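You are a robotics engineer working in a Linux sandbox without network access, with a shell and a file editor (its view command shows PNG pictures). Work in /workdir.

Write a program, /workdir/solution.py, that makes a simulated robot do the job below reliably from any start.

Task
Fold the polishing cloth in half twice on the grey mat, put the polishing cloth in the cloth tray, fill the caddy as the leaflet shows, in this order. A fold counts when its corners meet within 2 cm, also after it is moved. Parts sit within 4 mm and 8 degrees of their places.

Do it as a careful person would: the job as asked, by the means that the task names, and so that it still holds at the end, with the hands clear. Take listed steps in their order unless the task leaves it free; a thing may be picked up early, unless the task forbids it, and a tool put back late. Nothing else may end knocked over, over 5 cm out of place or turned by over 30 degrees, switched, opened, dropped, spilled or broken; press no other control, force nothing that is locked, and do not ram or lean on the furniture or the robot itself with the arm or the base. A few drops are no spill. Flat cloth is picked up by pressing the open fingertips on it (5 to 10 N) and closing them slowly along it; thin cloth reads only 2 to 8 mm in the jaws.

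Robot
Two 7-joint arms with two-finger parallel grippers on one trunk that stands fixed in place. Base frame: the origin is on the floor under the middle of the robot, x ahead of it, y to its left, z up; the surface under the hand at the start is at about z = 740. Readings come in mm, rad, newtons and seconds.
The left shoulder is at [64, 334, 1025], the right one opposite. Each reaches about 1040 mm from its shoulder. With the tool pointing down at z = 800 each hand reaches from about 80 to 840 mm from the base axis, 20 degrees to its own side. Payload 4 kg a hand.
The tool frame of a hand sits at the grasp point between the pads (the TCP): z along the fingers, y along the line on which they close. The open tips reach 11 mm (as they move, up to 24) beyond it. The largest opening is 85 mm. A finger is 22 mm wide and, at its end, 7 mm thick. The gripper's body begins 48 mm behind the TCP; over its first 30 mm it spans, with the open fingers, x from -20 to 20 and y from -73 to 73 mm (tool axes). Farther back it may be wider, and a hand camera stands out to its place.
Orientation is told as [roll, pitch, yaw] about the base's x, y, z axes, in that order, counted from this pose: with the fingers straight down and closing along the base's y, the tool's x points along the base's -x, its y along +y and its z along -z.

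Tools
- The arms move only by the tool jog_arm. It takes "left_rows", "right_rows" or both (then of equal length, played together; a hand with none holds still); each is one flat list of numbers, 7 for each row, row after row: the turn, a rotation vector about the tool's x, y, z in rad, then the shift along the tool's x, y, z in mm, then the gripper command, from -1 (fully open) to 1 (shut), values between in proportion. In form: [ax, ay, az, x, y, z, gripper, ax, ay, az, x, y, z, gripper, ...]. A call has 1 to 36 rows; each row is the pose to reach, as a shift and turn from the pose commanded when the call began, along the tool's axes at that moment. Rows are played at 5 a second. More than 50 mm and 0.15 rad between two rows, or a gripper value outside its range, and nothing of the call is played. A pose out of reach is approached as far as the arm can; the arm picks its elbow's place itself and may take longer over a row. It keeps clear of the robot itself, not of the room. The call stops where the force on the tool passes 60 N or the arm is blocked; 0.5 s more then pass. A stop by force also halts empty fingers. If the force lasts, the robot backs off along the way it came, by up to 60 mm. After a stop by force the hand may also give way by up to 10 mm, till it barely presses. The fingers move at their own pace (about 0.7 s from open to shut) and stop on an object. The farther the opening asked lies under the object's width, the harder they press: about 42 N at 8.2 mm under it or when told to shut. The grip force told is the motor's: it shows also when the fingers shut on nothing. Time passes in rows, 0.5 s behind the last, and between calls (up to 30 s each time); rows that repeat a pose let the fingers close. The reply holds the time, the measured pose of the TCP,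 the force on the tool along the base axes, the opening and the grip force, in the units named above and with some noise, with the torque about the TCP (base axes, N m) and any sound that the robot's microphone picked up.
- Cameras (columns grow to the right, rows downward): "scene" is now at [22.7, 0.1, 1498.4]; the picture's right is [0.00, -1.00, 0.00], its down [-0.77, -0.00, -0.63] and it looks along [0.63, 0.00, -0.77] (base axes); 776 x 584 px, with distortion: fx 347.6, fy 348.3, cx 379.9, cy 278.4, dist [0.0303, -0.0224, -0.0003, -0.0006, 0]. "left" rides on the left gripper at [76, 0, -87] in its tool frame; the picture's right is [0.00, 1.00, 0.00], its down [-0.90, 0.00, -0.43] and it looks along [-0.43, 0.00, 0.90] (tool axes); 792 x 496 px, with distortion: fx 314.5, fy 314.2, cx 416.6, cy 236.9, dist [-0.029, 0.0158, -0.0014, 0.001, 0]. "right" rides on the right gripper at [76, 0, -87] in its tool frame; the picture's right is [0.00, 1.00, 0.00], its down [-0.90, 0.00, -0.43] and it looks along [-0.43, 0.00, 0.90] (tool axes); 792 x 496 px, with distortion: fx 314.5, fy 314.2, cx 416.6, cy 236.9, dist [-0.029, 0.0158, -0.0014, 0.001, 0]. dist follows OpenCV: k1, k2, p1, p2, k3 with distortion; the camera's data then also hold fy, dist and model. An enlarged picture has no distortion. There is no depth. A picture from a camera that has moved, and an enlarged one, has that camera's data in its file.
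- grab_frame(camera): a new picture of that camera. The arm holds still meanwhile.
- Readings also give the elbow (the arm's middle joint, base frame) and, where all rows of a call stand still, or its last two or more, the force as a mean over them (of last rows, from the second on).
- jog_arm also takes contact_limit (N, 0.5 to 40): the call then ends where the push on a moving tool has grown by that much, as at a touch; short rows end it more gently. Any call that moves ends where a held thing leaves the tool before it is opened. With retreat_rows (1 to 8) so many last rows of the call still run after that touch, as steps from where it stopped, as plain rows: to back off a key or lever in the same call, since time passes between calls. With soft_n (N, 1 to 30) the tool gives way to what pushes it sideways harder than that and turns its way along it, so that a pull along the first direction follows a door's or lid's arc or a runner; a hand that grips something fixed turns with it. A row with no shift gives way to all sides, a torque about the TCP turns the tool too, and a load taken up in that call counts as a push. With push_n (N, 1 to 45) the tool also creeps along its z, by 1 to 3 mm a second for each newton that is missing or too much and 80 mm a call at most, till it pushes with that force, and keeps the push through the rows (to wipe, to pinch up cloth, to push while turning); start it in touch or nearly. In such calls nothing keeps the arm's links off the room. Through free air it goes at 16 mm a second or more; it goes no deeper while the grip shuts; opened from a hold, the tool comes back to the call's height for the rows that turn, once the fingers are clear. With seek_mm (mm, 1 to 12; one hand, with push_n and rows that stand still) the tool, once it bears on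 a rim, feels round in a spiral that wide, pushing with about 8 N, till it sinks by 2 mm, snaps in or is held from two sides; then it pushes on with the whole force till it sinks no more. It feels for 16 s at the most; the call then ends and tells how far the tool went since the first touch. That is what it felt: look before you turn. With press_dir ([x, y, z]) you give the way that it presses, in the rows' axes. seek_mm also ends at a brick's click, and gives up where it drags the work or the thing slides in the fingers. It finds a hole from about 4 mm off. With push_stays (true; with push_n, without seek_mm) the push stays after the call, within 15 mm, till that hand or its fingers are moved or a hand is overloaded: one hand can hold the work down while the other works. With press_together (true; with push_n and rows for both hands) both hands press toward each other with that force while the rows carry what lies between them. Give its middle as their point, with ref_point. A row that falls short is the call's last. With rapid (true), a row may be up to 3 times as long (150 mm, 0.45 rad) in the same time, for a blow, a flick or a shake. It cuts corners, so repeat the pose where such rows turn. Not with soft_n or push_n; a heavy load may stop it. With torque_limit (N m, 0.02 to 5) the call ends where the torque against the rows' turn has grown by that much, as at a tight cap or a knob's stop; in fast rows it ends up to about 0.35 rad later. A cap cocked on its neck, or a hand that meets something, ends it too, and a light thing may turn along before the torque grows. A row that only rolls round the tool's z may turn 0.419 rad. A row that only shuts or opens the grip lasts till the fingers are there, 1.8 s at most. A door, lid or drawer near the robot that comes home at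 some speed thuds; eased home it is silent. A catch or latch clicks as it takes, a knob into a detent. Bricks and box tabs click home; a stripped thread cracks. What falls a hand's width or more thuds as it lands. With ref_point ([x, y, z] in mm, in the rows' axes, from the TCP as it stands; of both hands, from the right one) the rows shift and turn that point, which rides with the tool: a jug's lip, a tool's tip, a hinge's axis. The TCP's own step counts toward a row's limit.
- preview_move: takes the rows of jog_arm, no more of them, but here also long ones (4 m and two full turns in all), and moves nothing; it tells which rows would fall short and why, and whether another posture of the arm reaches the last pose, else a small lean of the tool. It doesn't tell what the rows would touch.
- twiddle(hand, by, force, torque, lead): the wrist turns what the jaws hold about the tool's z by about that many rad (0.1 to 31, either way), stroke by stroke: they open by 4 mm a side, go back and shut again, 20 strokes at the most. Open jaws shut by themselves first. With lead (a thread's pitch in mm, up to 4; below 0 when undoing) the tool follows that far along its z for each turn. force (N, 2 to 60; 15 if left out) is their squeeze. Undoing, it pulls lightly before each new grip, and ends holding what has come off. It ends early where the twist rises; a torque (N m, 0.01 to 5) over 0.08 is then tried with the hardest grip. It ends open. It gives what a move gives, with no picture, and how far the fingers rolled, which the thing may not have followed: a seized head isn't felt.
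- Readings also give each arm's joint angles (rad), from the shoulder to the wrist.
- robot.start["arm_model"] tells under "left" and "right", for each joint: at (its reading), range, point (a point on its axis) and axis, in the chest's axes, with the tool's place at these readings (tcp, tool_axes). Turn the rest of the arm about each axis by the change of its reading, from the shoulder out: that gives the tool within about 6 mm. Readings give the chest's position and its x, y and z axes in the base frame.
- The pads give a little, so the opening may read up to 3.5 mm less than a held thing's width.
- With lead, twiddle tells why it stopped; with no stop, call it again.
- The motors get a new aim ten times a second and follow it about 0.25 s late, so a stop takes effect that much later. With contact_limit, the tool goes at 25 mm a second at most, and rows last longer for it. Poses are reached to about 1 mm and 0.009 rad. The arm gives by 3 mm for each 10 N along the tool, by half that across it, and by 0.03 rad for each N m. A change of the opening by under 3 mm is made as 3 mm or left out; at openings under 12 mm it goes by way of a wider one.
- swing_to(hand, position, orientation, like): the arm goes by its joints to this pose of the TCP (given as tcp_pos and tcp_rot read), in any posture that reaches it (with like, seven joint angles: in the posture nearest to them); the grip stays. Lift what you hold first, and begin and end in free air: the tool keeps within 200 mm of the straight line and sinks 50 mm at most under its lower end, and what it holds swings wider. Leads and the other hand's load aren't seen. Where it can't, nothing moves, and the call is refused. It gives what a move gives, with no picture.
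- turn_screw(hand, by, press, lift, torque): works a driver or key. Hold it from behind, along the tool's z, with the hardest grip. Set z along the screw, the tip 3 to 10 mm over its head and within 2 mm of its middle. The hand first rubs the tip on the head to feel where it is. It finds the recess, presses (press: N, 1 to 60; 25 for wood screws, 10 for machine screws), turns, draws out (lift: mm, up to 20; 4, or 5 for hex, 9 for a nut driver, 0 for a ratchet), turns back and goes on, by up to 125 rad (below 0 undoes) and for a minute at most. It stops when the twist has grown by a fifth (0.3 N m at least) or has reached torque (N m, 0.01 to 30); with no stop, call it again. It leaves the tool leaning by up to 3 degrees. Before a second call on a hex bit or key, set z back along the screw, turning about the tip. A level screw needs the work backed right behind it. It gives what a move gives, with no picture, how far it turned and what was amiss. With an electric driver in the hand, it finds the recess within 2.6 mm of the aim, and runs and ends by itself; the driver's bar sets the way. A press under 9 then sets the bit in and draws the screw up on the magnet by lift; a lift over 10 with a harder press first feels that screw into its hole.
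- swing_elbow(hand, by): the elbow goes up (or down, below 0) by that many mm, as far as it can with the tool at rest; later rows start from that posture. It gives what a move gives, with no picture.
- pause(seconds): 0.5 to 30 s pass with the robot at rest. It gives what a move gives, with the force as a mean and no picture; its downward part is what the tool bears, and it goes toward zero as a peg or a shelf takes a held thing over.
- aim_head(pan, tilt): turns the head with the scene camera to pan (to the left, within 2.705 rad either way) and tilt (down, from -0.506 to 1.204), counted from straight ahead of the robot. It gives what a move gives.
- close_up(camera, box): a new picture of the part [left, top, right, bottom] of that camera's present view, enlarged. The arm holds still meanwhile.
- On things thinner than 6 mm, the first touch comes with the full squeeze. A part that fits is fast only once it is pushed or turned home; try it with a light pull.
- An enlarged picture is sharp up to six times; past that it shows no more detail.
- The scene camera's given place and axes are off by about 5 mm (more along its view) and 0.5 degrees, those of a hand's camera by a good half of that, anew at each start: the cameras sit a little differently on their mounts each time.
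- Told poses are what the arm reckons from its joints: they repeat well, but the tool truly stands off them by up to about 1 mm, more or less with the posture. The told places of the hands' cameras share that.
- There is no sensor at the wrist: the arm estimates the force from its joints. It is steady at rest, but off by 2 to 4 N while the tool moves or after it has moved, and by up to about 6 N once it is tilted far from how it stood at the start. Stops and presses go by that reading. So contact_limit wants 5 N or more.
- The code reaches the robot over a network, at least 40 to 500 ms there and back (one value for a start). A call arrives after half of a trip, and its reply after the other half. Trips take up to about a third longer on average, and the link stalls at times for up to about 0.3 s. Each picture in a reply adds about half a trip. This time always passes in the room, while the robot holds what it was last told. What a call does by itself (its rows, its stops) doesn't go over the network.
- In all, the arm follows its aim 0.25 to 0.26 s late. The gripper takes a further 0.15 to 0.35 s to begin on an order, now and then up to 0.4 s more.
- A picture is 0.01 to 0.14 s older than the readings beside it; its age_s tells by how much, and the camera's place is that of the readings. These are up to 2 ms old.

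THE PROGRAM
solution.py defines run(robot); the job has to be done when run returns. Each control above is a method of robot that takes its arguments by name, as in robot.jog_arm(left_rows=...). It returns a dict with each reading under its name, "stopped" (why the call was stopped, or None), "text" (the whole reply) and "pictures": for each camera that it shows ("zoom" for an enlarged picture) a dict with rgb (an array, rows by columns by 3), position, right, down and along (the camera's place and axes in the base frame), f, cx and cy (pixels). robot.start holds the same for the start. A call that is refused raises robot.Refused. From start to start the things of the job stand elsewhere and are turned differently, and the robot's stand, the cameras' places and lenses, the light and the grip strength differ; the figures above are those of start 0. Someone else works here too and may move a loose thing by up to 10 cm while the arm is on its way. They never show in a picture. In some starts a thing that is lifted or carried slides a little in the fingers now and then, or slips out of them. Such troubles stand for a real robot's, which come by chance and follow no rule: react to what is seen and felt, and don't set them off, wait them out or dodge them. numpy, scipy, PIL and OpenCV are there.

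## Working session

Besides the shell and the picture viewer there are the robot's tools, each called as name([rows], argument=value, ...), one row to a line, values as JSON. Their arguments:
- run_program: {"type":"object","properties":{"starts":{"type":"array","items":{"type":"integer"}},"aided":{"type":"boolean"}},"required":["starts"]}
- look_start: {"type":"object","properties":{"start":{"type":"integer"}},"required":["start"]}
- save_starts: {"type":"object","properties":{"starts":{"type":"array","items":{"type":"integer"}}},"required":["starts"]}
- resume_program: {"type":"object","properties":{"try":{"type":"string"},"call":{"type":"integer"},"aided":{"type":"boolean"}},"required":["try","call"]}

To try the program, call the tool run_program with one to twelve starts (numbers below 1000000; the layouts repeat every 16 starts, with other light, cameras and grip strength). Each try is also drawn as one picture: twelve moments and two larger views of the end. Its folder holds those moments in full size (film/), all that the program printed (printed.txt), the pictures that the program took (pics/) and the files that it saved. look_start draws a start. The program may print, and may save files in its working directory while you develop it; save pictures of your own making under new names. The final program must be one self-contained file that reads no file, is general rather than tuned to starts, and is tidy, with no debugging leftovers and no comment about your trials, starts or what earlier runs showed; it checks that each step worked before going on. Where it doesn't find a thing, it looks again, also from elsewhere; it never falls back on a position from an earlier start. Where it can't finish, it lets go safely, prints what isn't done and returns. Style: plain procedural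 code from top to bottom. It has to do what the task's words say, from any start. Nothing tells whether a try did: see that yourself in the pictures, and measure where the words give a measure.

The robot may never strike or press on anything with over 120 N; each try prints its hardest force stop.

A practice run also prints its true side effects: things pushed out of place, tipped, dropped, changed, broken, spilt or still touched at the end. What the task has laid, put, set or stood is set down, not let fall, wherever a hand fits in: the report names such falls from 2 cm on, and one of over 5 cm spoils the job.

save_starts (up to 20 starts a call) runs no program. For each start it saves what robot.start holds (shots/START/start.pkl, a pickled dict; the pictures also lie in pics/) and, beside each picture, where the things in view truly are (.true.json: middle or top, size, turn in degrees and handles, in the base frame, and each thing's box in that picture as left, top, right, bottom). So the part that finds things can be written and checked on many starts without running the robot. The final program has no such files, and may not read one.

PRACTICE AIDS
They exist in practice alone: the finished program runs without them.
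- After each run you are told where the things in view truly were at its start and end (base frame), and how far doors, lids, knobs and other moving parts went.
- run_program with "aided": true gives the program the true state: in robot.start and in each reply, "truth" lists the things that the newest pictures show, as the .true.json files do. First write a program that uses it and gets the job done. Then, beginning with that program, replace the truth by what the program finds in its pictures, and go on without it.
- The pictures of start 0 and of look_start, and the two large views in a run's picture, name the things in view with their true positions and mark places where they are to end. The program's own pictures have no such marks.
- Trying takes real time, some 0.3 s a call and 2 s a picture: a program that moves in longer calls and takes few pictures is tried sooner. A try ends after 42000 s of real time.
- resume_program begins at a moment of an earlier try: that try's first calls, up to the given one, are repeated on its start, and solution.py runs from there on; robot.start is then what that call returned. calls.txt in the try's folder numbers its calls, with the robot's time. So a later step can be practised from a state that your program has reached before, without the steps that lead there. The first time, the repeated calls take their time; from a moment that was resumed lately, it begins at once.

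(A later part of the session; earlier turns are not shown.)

```bash
cd /workdir && cat src/a_core.py src/x_run.py src/z_dev.py
```

```text
"""Fold the polishing cloth twice, lay it in the tray, then fill the cleaning caddy.

Lengths are in mm, angles in rad, places in the robot's base frame.
"""
import cv2
import numpy as np
from scipy import ndimage
from scipy.fft import irfft2, rfft2
from scipy.optimize import least_squares, minimize
from scipy.spatial.distance import cdist
from scipy.spatial.transform import Rotation

HANDS = ("left", "right")
SIDE = {"left": 1, "right": -1}
OTHER = {"left": "right", "right": "left"}
X, Y, Z = np.eye(3)
TOOL_DOWN = np.diag([-1.0, 1.0, -1.0])
TABLE = 740.0
OPEN = 85.0

SHOULDER = {"left": np.array([60.0, 332.0, 1025.0]), "right": np.array([60.0, -332.0, 1025.0])}
UPPER_ARM, FOREARM, WRIST_TO_TCP = 421.0, 314.5, 309.5
JOINT_SIGN = {"left": np.array([-1, 1, 1, 1, 1, 1, 1]), "right": np.array([1, 1, -1, 1, -1, 1, -1])}
JOINT_LIMIT = np.array([3.054, 2.199, 3.054, 2.53, 3.054, 2.042, 3.054])

MAT = (690, 910)
TRAY = (230, 22)
LEAFLET = 420
CLOTH = 315
CADDY = (204, 58, 28)
COLOURS = {"teal": (187, 19, 0.17), "red": (9, 16, 0.55), "green": (135, 32, 0.2), "yellow": (48, 14, 0.38), "blue": (209, 13, 0.33)}
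# In the leaflet's order. Shapes are rings (height, radius) from the foot up; a hole is (place along the caddy, diameter).
PARTS = {
    "cleaner bottle": {
        "colour": "teal", "width": 34, "squeeze": 28, "middle": 44, "grip": 72, "slope": 0, "label": True,
        "hole": (76, 35.6),
        "shape": [("colour", [(0, 17), (28, 17)]), ("unsure", [(28, 17), (68, 17)]), ("colour", [(68, 17), (76, 17), (82, 11)]),
                  ("white", [(82, 9.5), (97, 9.5), (112, 6.5)])]},
    "dust blower": {
        "colour": "red", "width": 50, "squeeze": 40, "middle": 57, "grip": 59, "slope": 0.2, "label": False,
        "hole": (18, 29.6),
        "shape": [("black", [(0, 14), (26, 14)]),
                  ("colour", [(26, 14), (33, 20), (44, 24), (57, 25), (70, 24.5), (81, 21), (89, 13)]),
                  ("black", [(89, 9), (98, 4)]), ("black", [(98, 4), (128, 2)])]},
    "swab tube": {
        "colour": "green", "width": 24, "squeeze": 19, "middle": 42, "grip": 72, "slope": 0, "label": True,
        "hole": (-38, 24.6),
        "shape": [("colour", [(0, 11.5), (30, 11.5)]), ("white", [(30, 11.5), (61, 11.5)]), ("colour", [(61, 11.5), (68, 11.5)]),
                  ("colour", [(68, 12.5), (83, 12.5)])]},
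    "lens brush": {
        "colour": "yellow", "width": 17, "squeeze": 9, "middle": 42, "grip": 64, "slope": 0, "label": False,
        "hole": (-84, 19),
        "shape": [("colour", [(0, 8.6), (84, 8.6)]), ("unsure", [(84, 6), (98, 6)]), ("black", [(98, 6), (115, 7.5), (125, 5)])]},
}
HOLE_DEPTH = 23

state = {}


class Failed(Exception):
    """A step did not work out."""


def need(condition, trouble):
    if not condition:
        raise Failed(trouble)


# ---------------------------------------------------------------- geometry

def vec(*values):
    return np.array(values, float)


def norm(v):
    return float(np.linalg.norm(v))


def unit(v):
    return np.asarray(v, float) / (norm(v) + 1e-12)


def level(p, z=0.0):
    return vec(p[0], p[1], z)


def heading(angle):
    return vec(np.cos(angle), np.sin(angle), 0)


def bearing(v):
    return float(np.arctan2(v[1], v[0]))


def wrap(angle):
    return (angle + np.pi) % (2 * np.pi) - np.pi


def spin(axis, angle):
    return Rotation.from_rotvec(unit(axis) * angle).as_matrix()


def turn_between(first, second):
    return Rotation.from_matrix(second @ first.T).as_rotvec()


def upright(camera_side):
    """The tool straight down, with its camera on the given side."""
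    x = unit(level(camera_side))
    return np.column_stack([x, np.cross(-Z, x), -Z])


def pointed(R, toward, angle):
    """The tool tipped so that its fingers point more toward a level direction."""
    return spin(np.cross(-Z, level(toward)), angle) @ R


def tip_length(gap):
    """How far the fingertips reach beyond the TCP at this opening."""
    return 24 - 57.15 + np.sqrt(57.15 ** 2 - (gap / 2 - 6.2) ** 2)


def tips_at(p, R, gap=0.0):
    """The waypoint that has the middle of the fingertips at p."""
    return p - tip_length(gap) * R[:, 2], R, gap


# ---------------------------------------------------------------- arms

def pose(hand):
    now = state["now"]
    R = Rotation.from_euler("xyz", now[hand + "_tcp_rot"]).as_matrix() @ TOOL_DOWN
    return np.array(now[hand + "_tcp_pos"], float), R


def tips(hand):
    p, R = pose(hand)
    return p + tip_length(state["gap"][hand]) * R[:, 2]


def width(hand):
    return state["now"][hand + "_gripper_width"]


def joints(hand):
    return np.array(state["now"][hand + "_joint angles"])


def move(ways, step=40.0, hold=0, **options):
    """Play each hand's waypoints (place, rotation, opening; None keeps it) in straight lines.

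    Returns whether the hands got there.
    """
    ways = {hand: way if isinstance(way, list) else [way] for hand, way in ways.items()}
    last = {hand: (*state["aim"][hand], state["gap"][hand]) for hand in ways}
    rows = {hand: [] for hand in ways}
    for goals in zip(*ways.values()):
        count, legs = 1, {}
        for hand, goal in zip(ways, goals):
            goal = (*goal, None, None)
            p, R, gap = (old if new is None else new for old, new in zip(last[hand], goal))
            turn = Rotation.from_matrix(last[hand][1].T @ R).as_rotvec()
            count = max(count, int(np.ceil(max(norm(p - last[hand][0]) / step, norm(turn) / 0.145))))
            legs[hand] = (*last[hand][:2], p - last[hand][0], turn, gap)
            last[hand] = (p, R, gap)
        for hand, (p, R, shift, turn, gap) in legs.items():
            rows[hand] += [(p + shift * k, R @ Rotation.from_rotvec(turn * k).as_matrix(), gap)
                           for k in np.arange(1, count + 1) / count]
    rows = {hand: played + played[-1:] * hold for hand, played in rows.items()}
    while rows[hand]:
        count = safe_rows(rows.get("right", []), 92)
        if count == 0:
            raise_elbow()
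            count = safe_rows(rows["right"], 92) or min(safe_rows(rows["right"], 62), 4)
            need(count, "the right elbow would come too near the wall")
        lists = {}
        for hand in ways:
            p0, R0 = state["aim"][hand]
            lists[hand + "_rows"] = [
                float(number) for p, R, gap in rows[hand][:count]
                for number in (*Rotation.from_matrix(R0.T @ R).as_rotvec(), *R0.T @ (p - p0), 1 - 2 * gap / OPEN)]
        state["now"] = now = state["robot"].jog_arm(**lists, **options)
        arrived = not now["stopped"] and "out of reach" not in now["text"]
        for hand in ways:
            p, R, state["gap"][hand] = rows[hand][:count][-1]
            state["aim"][hand] = (p, R) if arrived and "push_n" not in options else pose(hand)
            del rows[hand][:count]
        if not arrived:
            return False
    return True


def arm_at(hand, angles):
    """The tool's place and rotation, the joints' places and their axes at these joint angles."""
    model, R, shift, points, axes = state["arms"][hand], np.eye(3), state["now"]["chest position"], [], []
    for at, point, axis, angle in zip(model["at"], model["point"], model["axis"], angles):
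        points.append(R @ point + shift)
        axes.append(R @ axis)
        turn = spin(axes[-1], angle - at)
        R, shift = turn @ R, turn @ (shift - points[-1]) + points[-1]
    return R @ model["tcp"] + shift, R @ np.transpose(model["tool_axes"]), np.array(points), np.array(axes)


def elbow_strayed(hand):
    """How far the elbow is from its highest place."""
    return norm(state["now"][hand + "_elbow"] - posture(hand, *state["aim"][hand])[1])


def raise_elbow():
    """Bring the right elbow back up and away from the wall, with the hand staying where it is."""
    if elbow_strayed("right") > 25:
        if pose("right")[0][2] > 930 and "right" not in state["pinching"]:
            swing("right", *state["aim"]["right"])
        elif joints("right")[5] > 0.25:
            state["now"] = state["robot"].swing_elbow(hand="right", by=150)


def safe_rows(rows, margin):
    """How many of these rows the right arm can play, by the least joint motion, before its elbow nears the wall."""
    angles, wall = joints("right"), state.get("wall", -490)
    first = arm_at("right", angles)[2][3, 1]
    for count, (p, R, _) in enumerate(rows[:36]):
        for _ in range(3):
            at, turned, points, axes = arm_at("right", angles)
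            slopes = np.hstack([np.cross(axes, at - points) / 1000, axes]).T
            angles = angles + np.linalg.lstsq(slopes, np.append((p - at) / 1000, turn_between(turned, R)), rcond=0.01)[0]
        if points[3, 1] < min(np.clip(posture("right", p, R)[1][1] - 20, wall + 62, wall + margin), max(first - 2, wall + 56)):
            return count
    return 36


def swing(hand, p, R):
    """Go by the joints to a pose in free air, ending with the elbow up."""
    rot = Rotation.from_matrix(R @ TOOL_DOWN).as_euler("xyz")
    state["now"] = now = state["robot"].swing_to(hand=hand, position=[float(v) for v in p], orientation=list(map(float, rot)),
                                                 like=[float(v) for v in posture(hand, p, R)[0]])
    state["aim"][hand] = pose(hand)
    need(not now["stopped"], f"the {hand} arm was stopped on its way")


def posture(hand, p, R):
    """Joint angles, elbow place and room to the arm's limits (rad) at a pose, with the elbow up."""
    wrist, shoulder = p - WRIST_TO_TCP * R[:, 2], SHOULDER[hand]
    span, line = norm(wrist - shoulder), unit(wrist - shoulder)
    hinge = unit(np.cross(Z, line))
    along = min((UPPER_ARM ** 2 - FOREARM ** 2 + span ** 2) / (2 * span), UPPER_ARM)
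    upper = along * line + np.sqrt(UPPER_ARM ** 2 - along ** 2) * np.cross(line, hinge)
    fore = unit(wrist - shoulder - upper)
    M = np.array([np.cross(hinge, fore), hinge, fore]) @ R @ np.diag([-1.0, -1.0, 1.0])
    angles = vec(bearing(line), np.arctan2(upper @ unit(level(line)), upper[2]), 0, np.arccos(np.clip(fore @ unit(upper), -1, 1)),
                 np.arctan2(M[1, 2], M[0, 2]), np.arccos(np.clip(M[2, 2], -1, 1)), np.arctan2(M[2, 1], -M[2, 0]))
    room = min(*(JOINT_LIMIT - np.abs(angles)), angles[3] - 0.1, angles[5] - 0.2)
    return angles * JOINT_SIGN[hand], shoulder + upper, room


# ---------------------------------------------------------------- the job

def note_start(robot):
    """Take in the first readings."""
    start = robot.start
    state.update(robot=robot, now=start, arms=start["arm_model"], gap=dict.fromkeys(HANDS, OPEN), held=None, pinching={},
                 parts={}, seated=set(), tried=[], cameras={}, fix=dict.fromkeys((*HANDS, "scene"), np.zeros(6)))
    state["aim"], state["caddy shift"] = {hand: pose(hand) for hand in HANDS}, np.zeros(3)
    for hand in HANDS:
        view, (p, R) = view_of(start["pictures"][hand]), pose(hand)
        state["cameras"][hand] = dict(view, place=R.T @ (view["place"] - p), axes=view["axes"] @ R)


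def get_ready():
    """Bring the arms into a known posture, find the things and tune the cameras to the arms."""
    robot = state["robot"]
    robot.aim_head(pan=0, tilt=0.9)
    state["cameras"]["scene"] = view_of(robot.grab_frame(camera="scene")["pictures"]["scene"])
    move({"left": (vec(400, 300, 1020),), "right": (vec(430, -230, 1020),)})
    swing("left", vec(300, 420, 1000), upright(X))
    swing("right", vec(380, -260, 1000), upright(X))
    move({"right": (vec(215, -320, 1000),)}, hold=1)
    view = look("scene", vec(560, -60, TABLE), 480)
    tray = find_tray(view)
    need(tray is not None, "the tray is not to be seen")
    state["tray"], state["tray turn"] = tray
    find_bounds(view, tray[0])
    note('bounds', state['front'], state['wall'], *state['leaflet']) #dbg
    survey()
    calibrate()


def calibrate():
    """Tune the hand cameras on the fingers, then the head's on where they see the tray and the caddy."""
    for _ in range(3):
        before = state["tray"], state["caddy"][0]
        R = pointed(upright(X), X, 0.5)
        travel("left", before[0] + vec(-105, 0, 220), R, OPEN)
        travel("right", vec(before[1][0] - 40, max(before[1][1], state["wall"] + 150), 950), R, OPEN)
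        tuned = [calibrate_hand_camera(hand) for hand in HANDS]
        close = find_tray(look("left", before[0], 175)), find_caddy(look("right", before[1], 130))
        for hand in HANDS:
            park(hand)
        view = look("scene", (before[0] + before[1]) / 2, 380)
        seen = find_tray(view), find_caddy(view)
        need(seen[0] and seen[1], "the tray or the caddy is not to be seen")
        state["tray"], state["caddy"] = seen[0][0], seen[1]
        if all(tuned) and all(close) and all(norm(a[0] - b) < 4 for a, b in zip(seen, before)):
            break
    else:
        raise Failed("the cameras can't be tuned")
    true, pixels = np.array([place for place, _ in close]), project(view, np.array([place for place, _ in seen]))
    doubt = vec(3, 3, 6, 0.005, 0.005, 0.005)
    state["fix"]["scene"] = doubt * least_squares(
        lambda q: np.append((project(corrected(view, q * doubt), true) - pixels) * 2, q), np.zeros(6)).x
    state["tray"], state["caddy"] = true[0], close[1]
    find_bounds(corrected(view, state["fix"]["scene"]), true[0])
    note('calib', true, state['fix']['scene'][:3], state['fix']['scene'][3:] * 1000, state['front'], state['wall']) #dbg


def succeeds(step, /, *arguments, **options):
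    """Whether a step runs through without a mishap."""
    try:
        step(*arguments, **options)
    except (Failed, state["robot"].Refused) as trouble:
        note('FAILED', step.__name__, trouble) #dbg
        state["trouble"] = str(trouble)
        return False
    return True


def put_back():
    """Set the held part down on a free place of the mat."""
    name, foot, _ = state["held"]
    p, R = pose("right")
    move({"right": (p + 30 * Z,)}, step=15)
    drop = min(np.min(state["load"][:, :3] @ R[2] - state["load"][:, 3]), foot @ R[2])
    poses = [(level(spot - turned @ foot, TABLE - drop), turned)
             for spot in free_spots(name, lambda place: True)[:6] for turned in (spin(Z, k * np.pi / 4) @ R for k in range(8))]
    set_down(name, *best_pose(poses, width("right") + 15, obstacles(), R, 70)[1:])


def free_hands():
    """After a mishap: set down what is held, open the jaws and lift the hands."""
    for hand in HANDS:
        state["aim"][hand] = pose(hand)
    if state["held"] and holds(state["held"][0]) and not succeeds(put_back) and state["held"]:
        move({"right": (level(pose("right")[0], TABLE),)}, step=10, contact_limit=6)
        state["aim"]["right"] = pose("right")
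        let_go()
    state["held"] = None
    if state["pinching"]:
        places = {hand: tips(hand) - state["origin"] for hand in state["pinching"]}
        ways = {hand: kept_clear(spot(max(ahead, min(up, 220)), left * (0.7 if up > 150 else 1), min(up, 35)), state["aim"][hand][1])
                for hand, (ahead, left, up) in places.items()}
        succeeds(move, ways, step=20, contact_limit=10)
        release(*places)
    for hand in HANDS:
        p, R = state["aim"][hand]
        if p[2] < 860:
            move({hand: [(p + 2 * Z, None, min(width(hand) + 15, OPEN)), (p + 2 * Z,), (p + 90 * Z,)]}, step=20)


def attempt(step, *arguments, tries=4):
    """Do a step, starting it afresh after a mishap."""
    for _ in range(tries):
        if succeeds(step, *arguments):
            return
        succeeds(free_hands)
    raise Failed(state["trouble"])


def fill_caddy():
    """Put the parts into their holes in the leaflet's order, looking after each at what is in."""
    for _ in range(8):
        survey()
        missing = [name for name in PARTS if name not in state["seated"]]
        if not missing:
            return
        fill_hole(missing[0])
    raise Failed(f"the {missing[0]} won't stay in its hole")


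def run(robot):
    note_start(robot)
    steps = [("find the things", get_ready, 3), ("fold the cloth twice and put it in the tray", fold_cloth, 7),
             ("put the caddy back", return_caddy, 3), ("fill the caddy", fill_caddy, 12)]
    while steps and succeeds(attempt, steps[0][1], tries=steps[0][2]):
        del steps[0]
    if steps:
        print(f"Stopped because {state['trouble']}. Not done: {'; '.join(title for title, _, _ in steps)}.")
        if "origin" in state:
            succeeds(return_caddy)
            succeeds(free_hands)
    else:
        print("The cloth lies folded twice in the tray and the caddy is filled.")
    for hand in HANDS:
        if "leaflet" in state and "caddy" in state:
            succeeds(park, hand)


# ---- dev only
import os, re, sys, pickle, time, traceback
say = print
LOG = []
def note(*a):
    def f(x):
        if isinstance(x, np.ndarray): return str(np.round(x, 2 if x.size and abs(x).max() < 7 else 0).tolist()).replace('.0,', ',').replace('.0]', ']').replace(' ', '')
        if isinstance(x, (float, np.floating)): return f'{x:.2f}'
        return str(x)
    with open('out.txt', 'a') as o: o.write(' '.join(f(x) for x in a) + '\n')
def variant():
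    m = re.search(r'start(\d+)', os.getcwd()); return int(m.group(1)) // 16 if m else None
TRUTH = {}
def true_corners(): return np.array(TRUTH['polishing cloth']['own_corners'])
class Spy:
    def __init__(s, robot):
        s.r = robot; s.start = robot.start; s.Refused = robot.Refused; s.n = 0; s.t0 = time.time(); s.clock = 0
        for t in robot.start.get('truth', []): TRUTH[t['name']] = t
    def __getattr__(s, name):
        def call(**kw):
            who = '<'.join(f.name for f in traceback.extract_stack()[::-1][1:5] if f.name not in ('move', 'look', 'run', '<module>', '<listcomp>'))
            try: r = getattr(s.r, name)(**kw)
            except s.Refused as e: note('REFUSED', name, who, e); raise
            s.n += 1; s.clock = r.get('clock', s.clock)
            for t in r.get('truth') or []: TRUTH[t['name']] = t
            e = dict(n=s.n, name=name, who=who, kw=kw, r={k: v for k, v in r.items() if k != 'pictures'}, aim=dict(state.get('aim', {})))
            e['state'] = pickle.dumps({k: v for k, v in state.items() if k not in ('robot', 'cameras', 'now')})
            for k, p in (r.get('pictures') or {}).items():
                e['pic'] = dict(p, rgb=cv2.imencode('.jpg', np.ascontiguousarray(p['rgb']), [1, 97, cv2.IMWRITE_JPEG_SAMPLING_FACTOR, cv2.IMWRITE_JPEG_SAMPLING_FACTOR_444])[1]); e['fix'] = dict(state.get('fix', {}))
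            with open('log.pkl', 'ab') as o: pickle.dump(e, o)
            t = f'#{s.n} [{s.clock:.0f} {time.time()-s.t0:.0f}] {name[:5]} {who}'
            if 'left_tcp_pos' in r:
                for h in HANDS:
                    if h + '_rows' in kw or kw.get('hand') == h:
                        t += f" |{h[0]} {r[h+'_tcp_pos']} F{np.round(r[h+'_wrist_force']).astype(int).tolist()} w{r[h+'_gripper_width']} e{np.round(r[h+'_elbow']).astype(int).tolist()} j{np.min(JOINT_LIMIT-np.abs(r[h+'_joint angles'])):.2f}"
                ex = [l for l in r['text'].split('\n') if l and not l.startswith(('clock', 'left_', 'right_', 'chest', 'head', 'left joints', 'right joints', 'truth'))]
                t += ' ' + ' '.join(ex)[:260]
            else: t += ' ' + kw.get('camera', '')
            note(t.replace(', ', ','))
            return r
        return call
main_run = globals().get('run')
def run(robot):
    try: (globals().get('experiment') or main_run)(Spy(robot))
    except Exception:
        note(traceback.format_exc()); say(traceback.format_exc()[-600:])
def snap(tag, c, r):
    look('scene', c, r)
    if TRUTH: note('K', tag, true_corners() - state['origin'], TRUTH['polishing cloth']['top_z'] - 740)
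def tag(name):
    if not TRUTH: note('K', name); return
    k = true_corners(); note('K', name, k - state['origin'], TRUTH['polishing cloth']['top_z'] - 740, round(cdist(k, k).max(), 1))
    if name == 'flat':
        far = np.argsort(-k[:, 2] - k[:, 0])
        state['want'] = {s: [max(part, key=lambda i: s * k[i, 1]) for part in (far[:2], far[2:])] for s in (1, -1)}
    if name == 'once': state['want'] = {-1: (state['want'][1][1], state['want'][-1][1])}
    if name == 'tray': say('spread', round(cdist(k, k).max(), 1))
def peeked(hand, corner, side, layers, top, low):
    o = state['origin']; t = ''
    if TRUTH:
        k = true_corners(); w = state['want'][side]; t = ('err', top - k[w[0]], (low - k[w[1]])[:2], 'mem', (corner - k[w[1]])[:2], 'rel', k - k[w[1]], list(map(int, w)), round(cdist(k, k).max()))
    note('P', hand[0], layers, top - o, (low - o)[:2], *t)
    with open('peeks.pkl', 'ab') as f: pickle.dump(dict(n=state['robot'].n, hand=hand, corner=corner, side=side, layers=layers, top=top, low=low, k=true_corners() if TRUTH else None, want=state.get('want', {}).get(side)), f)
```

```bash
cd /workdir && cat src/c_camera.py src/e_paths.py; cat dev/build.sh dev/lg.sh dev/st.py dev/ed.py dev/v.sh
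```

```text
# ---------------------------------------------------------------- cameras

def view_of(picture):
    return {"place": np.array(picture["position"], float), "f": picture["f"], "rgb": picture["rgb"],
            "axes": np.array([picture["right"], picture["down"], picture["along"]], float),
            "centre": vec(picture["cx"], picture["cy"])}


def project(view, points):
    d = (points - view["place"]) @ view["axes"].T
    return view["centre"] + view["f"] * d[..., :2] / np.maximum(d[..., 2:], 10)


def unproject(view, pixels, z):
    """Where the rays through these pixels meet the level z."""
    d = (np.asarray(pixels, float) - view["centre"]) / view["f"]
    rays = d @ view["axes"][:2] + view["axes"][2]
    return view["place"] + rays * (z - view["place"][2]) / np.minimum(rays[..., 2:], -1e-3)


def sample(view, image, points):
    pixels = project(view, points).astype(np.float32)
    return cv2.remap(image, pixels[..., 0], pixels[..., 1], cv2.INTER_LINEAR, borderMode=cv2.BORDER_REPLICATE)


def grid(xs, ys, z):
    return np.stack(np.broadcast_arrays(xs[:, None], ys[None, :], z), axis=-1)


def corrected(view, fix):
    """The view with its camera shifted and turned (in its own axes) to where it truly sits."""
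    return dict(view, place=view["place"] + fix[:3] @ view["axes"],
                axes=Rotation.from_rotvec(fix[3:]).as_matrix() @ view["axes"])


def look(camera, centre, radius):
    """An enlarged picture of the ball round centre, with its colours balanced on what is grey."""
    whole = state["cameras"][camera]
    if camera != "scene":
        p, R = pose(camera)
        whole = dict(whole, place=p + R @ whole["place"], axes=whole["axes"] @ R.T)
    size = vec(*whole["rgb"].shape[1::-1])
    reach = radius * whole["f"] / max((centre - whole["place"]) @ whole["axes"][2], 1)
    half = size / 2 * np.clip(2 * reach / size[1], 1 / 6, 1)
    middle = np.clip(project(whole, centre), half, size - half)
    box = [int(v) for v in (*(middle - half), *(middle + half))]
    picture = state["robot"].close_up(camera=camera, box=box)["pictures"]["zoom"]
    return develop(corrected(view_of(picture), state["fix"][camera]))


def develop(view):
    rgb = cv2.GaussianBlur(view["rgb"].astype(np.float32) + 4, (0, 0), 0.8)
    few = rgb[::6, ::6].reshape(-1, 3)
    grey = few[(few.min(axis=1) > 0.72 * few.max(axis=1)) & (few.min(axis=1) > 70)]
    rgb /= np.median(grey, axis=0) if len(grey) > 50 else 150
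    hue, saturation, value = cv2.split(cv2.cvtColor(rgb, cv2.COLOR_RGB2HSV))
    return dict(view, hue=hue, saturation=saturation, value=value, tone=np.log(rgb.min(axis=2)))


def evidence(view, colour):
    """For each pixel, from -1 to 1, whether it has that colour; 0 where it is too dark to tell."""
    hue, spread, saturation = COLOURS[colour]
    near = (spread - np.abs((view["hue"] - hue + 180) % 360 - 180)) / 5
    sure = np.clip((view["value"] - 0.25) / 0.15, 0, 1)
    return np.clip(np.minimum(near, (view["saturation"] - saturation) / 0.1), -1, 1) * sure


def blobs(mask, bridge=1):
    """The pixels (column, row) of each patch of a mask, the largest first."""
    joined = cv2.dilate(mask.astype(np.uint8), np.ones((bridge, bridge), np.uint8))
    _, labels, stats, _ = cv2.connectedComponentsWithStats(joined)
    found = [np.argwhere((labels == k) & mask)[:, ::-1] for k in 1 + np.argsort(-stats[1:, 4])[:10]]
    return sorted((pixels for pixels in found if len(pixels) > 25), key=len, reverse=True)


def best_fit(score, guess, steps):
    """The numbers near guess that give the highest score, and that score."""
    guess, steps = np.array(guess, float), np.array(steps, float)
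    for size in (1.0, -0.3):
        start = np.vstack([np.zeros(len(guess)), size * np.eye(len(guess))])
        fit = minimize(lambda q: -score(guess + q * steps), start[0], method="Nelder-Mead",
                       options={"initial_simplex": start, "xatol": 0.02, "fatol": 1e9, "maxfev": 250})
        guess = guess + fit.x * steps
    return guess, -fit.fun


def contrast(view, image, points, outward, reach):
    """From -1 to 1, how much darker the picture is just outside these edge points than inside."""
    steps = (reach * 0.45 ** np.arange(4))[:, None, None] * outward
    drop = sample(view, image, points - steps) - sample(view, image, points + steps)
    return float(np.mean(np.tanh(drop / 0.25)))


def calibrate_hand_camera(hand):
    """Find where the camera truly sits from the edges of the open fingers against the mat."""
    p, R = pose(hand)
    state["fix"][hand] = np.zeros(6)
    view = look(hand, p + 4 * R[:, 2], 36)
    edges = [((x, side * OPEN / 2, 11), (0, 0, -1)) for side in (1, -1) for x in np.linspace(-6, 6, 12)]
    edges += [((-11, side * OPEN / 2, z), (1, 0, 0)) for side in (1, -1) for z in np.linspace(-12, 5, 12)]
    points, inward = np.swapaxes(edges, 0, 1) @ R.T
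    image, shifts = np.log(view["value"]), [np.zeros(3), 6 * Z, -6 * Z, 4 * Y, -4 * Y]
    for reach in (14, 3):
        def score(shift):
            return contrast(corrected(view, vec(*shift, 0, 0, 0)), image, p + points, inward, reach) - (norm(shift) / 60) ** 2
        shift, quality = max((best_fit(score, shift, [reach / 5] * 3) for shift in shifts), key=lambda fit: fit[1])
        shifts = [shift]
    note('handcal', hand, shift, quality) #dbg
    state["fix"][hand] = vec(*shift, 0, 0, 0)
    return quality > 0.4


# ---------------------------------------------------------------- keeping clear

def hand_spheres(gap):
    """The hand and wrist as balls (x, y, z, radius) in the tool's frame; the fingertips come first."""
    reach, half = tip_length(gap), gap / 2
    pairs = [(5, half + 3.5, reach - 6, 6), (-5, half + 3.5, reach - 6, 6), (0, half + 5, reach - 22, 12),
             (0, half + 14, reach - 45, 16), (0, 31 + half / 2, -62, 21), (0, 14, -68, 20), (58, 28, -168, 30)]
    single = [(0, 0, -118, 40), (0, 0, -160, 46), (0, 0, -205, 46), (0, 0, -255, 48), (80, 0, -98, 30), (55, 0, -130, 26)]
    return np.array([(x, side * y, z, r) for x, y, z, r in pairs for side in (1, -1)] + single)


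def part_spheres(name, foot, axis):
    heights, radii = np.array([ring for _, profile in PARTS[name]["shape"] for ring in profile]).T
    along = np.linspace(8, heights[-1] - 6, 9)
    return np.column_stack([foot + along[:, None] * axis, np.interp(along, heights, radii) + 1])


def caddy_spheres(middle, angle):
    points = np.array([(x, y, -14) for x in np.linspace(-88, 88, 11) for y in (-15, 0, 15)])
    return np.column_stack([middle + points @ spin(Z, angle).T, np.full(len(points), 16)])


def hole(name):
    """The middle of the floor of the part's hole."""
    middle, angle = state["caddy"]
    return middle + PARTS[name]["hole"][0] * heading(angle) - HOLE_DEPTH * Z


def obstacles(*without):
    """The leaflet, the caddy and the parts as balls."""
    left, right = state["leaflet"]
    back = np.cross(unit(left - right), Z)
    spheres = [[(*(left + (right - left) * k + (17 + 0.5 * z) * back + z * Z), 18)
                for k in np.linspace(0.035, 0.965, 14) for z in range(15, 260, 30)]]
    if "caddy" not in without:
        spheres.append(caddy_spheres(*state["caddy"]))
    spheres += [part_spheres(name, *place) for name, place in state["parts"].items() if name not in without]
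    spheres += [part_spheres(name, hole(name), Z) for name in state["seated"] if name not in without]
    return np.vstack(spheres)


def distance(spheres, others):
    return float(np.min(cdist(spheres[:, :3], others[:, :3]) - spheres[:, 3:] - others[:, 3]))


def elbow_room(hand, p, R):
    """How far the elbow keeps from the wall, toward which it drifts when the wrist is nearly straight."""
    angles, elbow, _ = posture(hand, p, R)
    return elbow[1] - state["wall"] - 58 - 200 * max(0.62 - angles[5], 0)


def clearance(hand, p, R, gap, others, load=None, spare=0.08):
    """How far the arm and its load keep from the room; far below zero where it can't reach."""
    _, elbow, room = posture(hand, p, R)
    if room < spare:
        return -100 + 100 * room
    own = hand_spheres(gap) if load is None else np.vstack([hand_spheres(gap), load])
    own[:, :3] = p + own[:, :3] @ R.T
    arm = np.column_stack([np.linspace(p - WRIST_TO_TCP * R[:, 2], elbow, 4), np.full(4, 58)])
    above = np.min(own[6:20, 2] - own[6:20, 3]) - TABLE
    own = np.vstack([own, arm])
    return min(distance(own, others), np.min(own[:, 1] - own[:, 3]) - state["wall"], above, elbow_room(hand, p, R))


def open_air(hand, p, R, height):
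    """A place for the hand, near p, that is high and well away from the wall and the leaflet."""
    wrist_side = max(WRIST_TO_TCP * R[1, 2] - 70, 0)
    spot = vec(min(p[0], state["front"] + 300), max(p[1], state["wall"] + 200 + wrist_side), height)
    shifts = sorted((vec(x, y, 0) for x in range(-400, 401, 25) for y in (0, 50, 100)), key=norm)
    return next((spot + shift for shift in shifts if posture(hand, spot + shift, R)[2] > 0.2), spot)


def go(hand, p, R, gap, others, load):
    """Go to a pose by the lowest way that is clear."""
    p0, R0 = state["aim"][hand]
    turn, spare = turn_between(R0, R), 0.08 if posture(hand, p0, R0)[2] > 0.08 else -1

    def clear(way):
        poses = [(a + (b - a) * k, Rotation.from_rotvec(turn * (s + (t - s) * k)).as_matrix() @ R0)
                 for (a, s), (b, t) in zip([(p0, 0)] + way, way) for k in np.linspace(0, 1, 2 + int(norm(b - a) / 25))]
        return min(clearance(hand, *at, gap, others, load, spare) for at in poses)

    wanted = min(15, *(clearance(hand, *at, gap, others, load, spare) for at in ((p0, R0), (p, R)))) - 2
    ways = [[(level(p0, max(p0[2], z)), 0), (level(p, max(p[2], z)), 1)] for z in (0, max(p0[2], p[2]), 900, 940, 980)]
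    for z in (900, 990):
        first, last = open_air(hand, p0, R0, max(p0[2], z)), open_air(hand, p, R, max(p[2], z))
        ways += [[(last, 1)], [(first, 0), (last, 1)], [(level(p0, first[2]), 0), (first, 0), (last, 1), (level(p, last[2]), 1)]]
    best = (-np.inf, None)
    for way in ways:
        best = max(best, (clear(way + [(p, 1)]), way), key=lambda option: option[0])
        if best[0] > wanted:
            break
    note('go', p, best[0], wanted, [w[0] for w in best[1]]) #dbg
    need(best[0] > min(wanted, 0) - 5, f"there is no clear way for the {hand} hand")
    way = [(a, Rotation.from_rotvec(turn * s).as_matrix() @ R0, gap) for a, s in best[1] if min(norm(a - p0), norm(a - p)) > 1]
    need(move({hand: way + [(p, R, gap)]}, step=45 if load is None else 30, hold=1), f"the {hand} hand was stopped on its way")


def travel(hand, p, R, gap, carried=None):
    """Go to a pose round whatever is in the way; large turns are made high up, by the joints."""
    others, load = obstacles(carried), state["load"] if carried else None
    p0, R0 = state["aim"][hand]
    wound = abs(posture(hand, p, R)[0][6] - joints(hand)[6]) > 2.2
    if elbow_strayed(hand) > 70 or wound or norm(turn_between(R0, R)) > 0.75:
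        height = 1010 if carried else 970
        if p0[2] < height - 5 or p0[1] < state["wall"] + 160:
            go(hand, open_air(hand, p0, R0, height), R0, state["gap"][hand], others, load)
        try:
            swing(hand, open_air(hand, p, R, max(height, p[2])), R)
        except state["robot"].Refused:
            swing(hand, vec(430, SIDE[hand] * 250, 1030), upright(X))
            swing(hand, open_air(hand, p, R, max(height, p[2])), R)
    go(hand, p, R, gap, others, load)


def park(hand, carried=None):
    """Take the hand to where it hides nothing of the mat from the head."""
    p = vec(215, -320, 1000) if hand == "right" else vec(300, 420, 1000)
    if norm(state["aim"][hand][0] - p) > 10:
        travel(hand, p, upright(X), state["gap"][hand], carried)
#!/bin/bash
# dev/build.sh [experiment files]  -> solution.py with the spy;   dev/build.sh final -> clean solution.py
cd /workdir
if [ "$1" = final ]; then cat src/[a-y]_*.py | grep -v '#dbg$' > solution.py; else cat src/[a-y]_*.py "$@" src/z_dev.py > solution.py; fi
python3 -m py_compile solution.py && date
#!/bin/bash
# lg.sh RUN START... : the notes of a try
r=$1; shift
for s in "$@"; do echo "== $s"; awk '/^#/{n=$1; next} /^(go|part|caddy \[|tray \[|seated|truth|handcal|bounds|calib|F |  )/{next} {print n, substr($0,1,170)}' /workdir/runs/${r}_start$s/out.txt; done
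# st.py RUN : corner offsets through the stages (x,y rel. to L0; L2 rel. to L3 after fold 1)
import sys; a=sys.argv[1:]; sys.argv=sys.argv[:1]
exec(open('/workdir/dev/pv.py').read())
f=lambda v:'%3d,%3d'%tuple(np.round(v[:2]))
for run in a:
  for st in starts(run):
    S=[s for s in peeks(run,st) if s['k'] is not None]; groups=[]
    for s in S:
        stage=1 if s['layers']==2 else 2 if s['hand']=='right' else 3
        if not groups or groups[-1][0]!=stage: groups.append((stage,[]))
        groups[-1][1].append(s)
    for stage,G in groups:
        if stage==1:
            l=[s for s in G if s['side']==1]; r=[s for s in G if s['side']==-1]; L=(r[-1]['want'][1],r[-1]['want'][0],l[-1]['want'][0],l[-1]['want'][1])
            print(st,'1:',len(l),*[f"l {f(k[L[2]]-k[L[3]])} z{k[L[2]][2]-740:.0f} r {f(k[L[1]]-k[L[0]])} z{k[L[1]][2]-740:.0f} skew {(k[L[3]]-k[L[0]])[0]:.0f} |" for k in (l[0]['k'],l[-1]['k'])])
        else:
            print('    ',f'{stage}:',len(G),*[' '.join(f'{f(k[i]-k[L[0]])},{(k[i]-k[L[0]])[2]:2.0f} ' for i in L[1:])+f'={cdist(k,k).max():3.0f} |' for k in (G[0]['k'],G[-1]['k'])], 'err',f(G[-1]['top']-G[-1]['k'][L[3]]),'mem',f(G[-1]['corner']-G[-1]['k'][L[0]]))
def ed(f,*pairs):
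    p='/workdir/src/'+f; s=open(p).read()
    for a,b in zip(pairs[::2],pairs[1::2]):
        if isinstance(a,tuple):
            i=s.index(a[0]); j=s.index(a[1],i) if a[1] else len(s); s=s[:i]+b+s[j:]
        else:
            assert a in s, (f,a); s=s.replace(a,b)
    open(p,'w').write(s)
#!/bin/bash
# v.sh 'python line' files... : build an experiment
cd /workdir; echo "$1" > /tmp/v.py; shift; dev/build.sh dev/res.py "$@" /tmp/v.py
```

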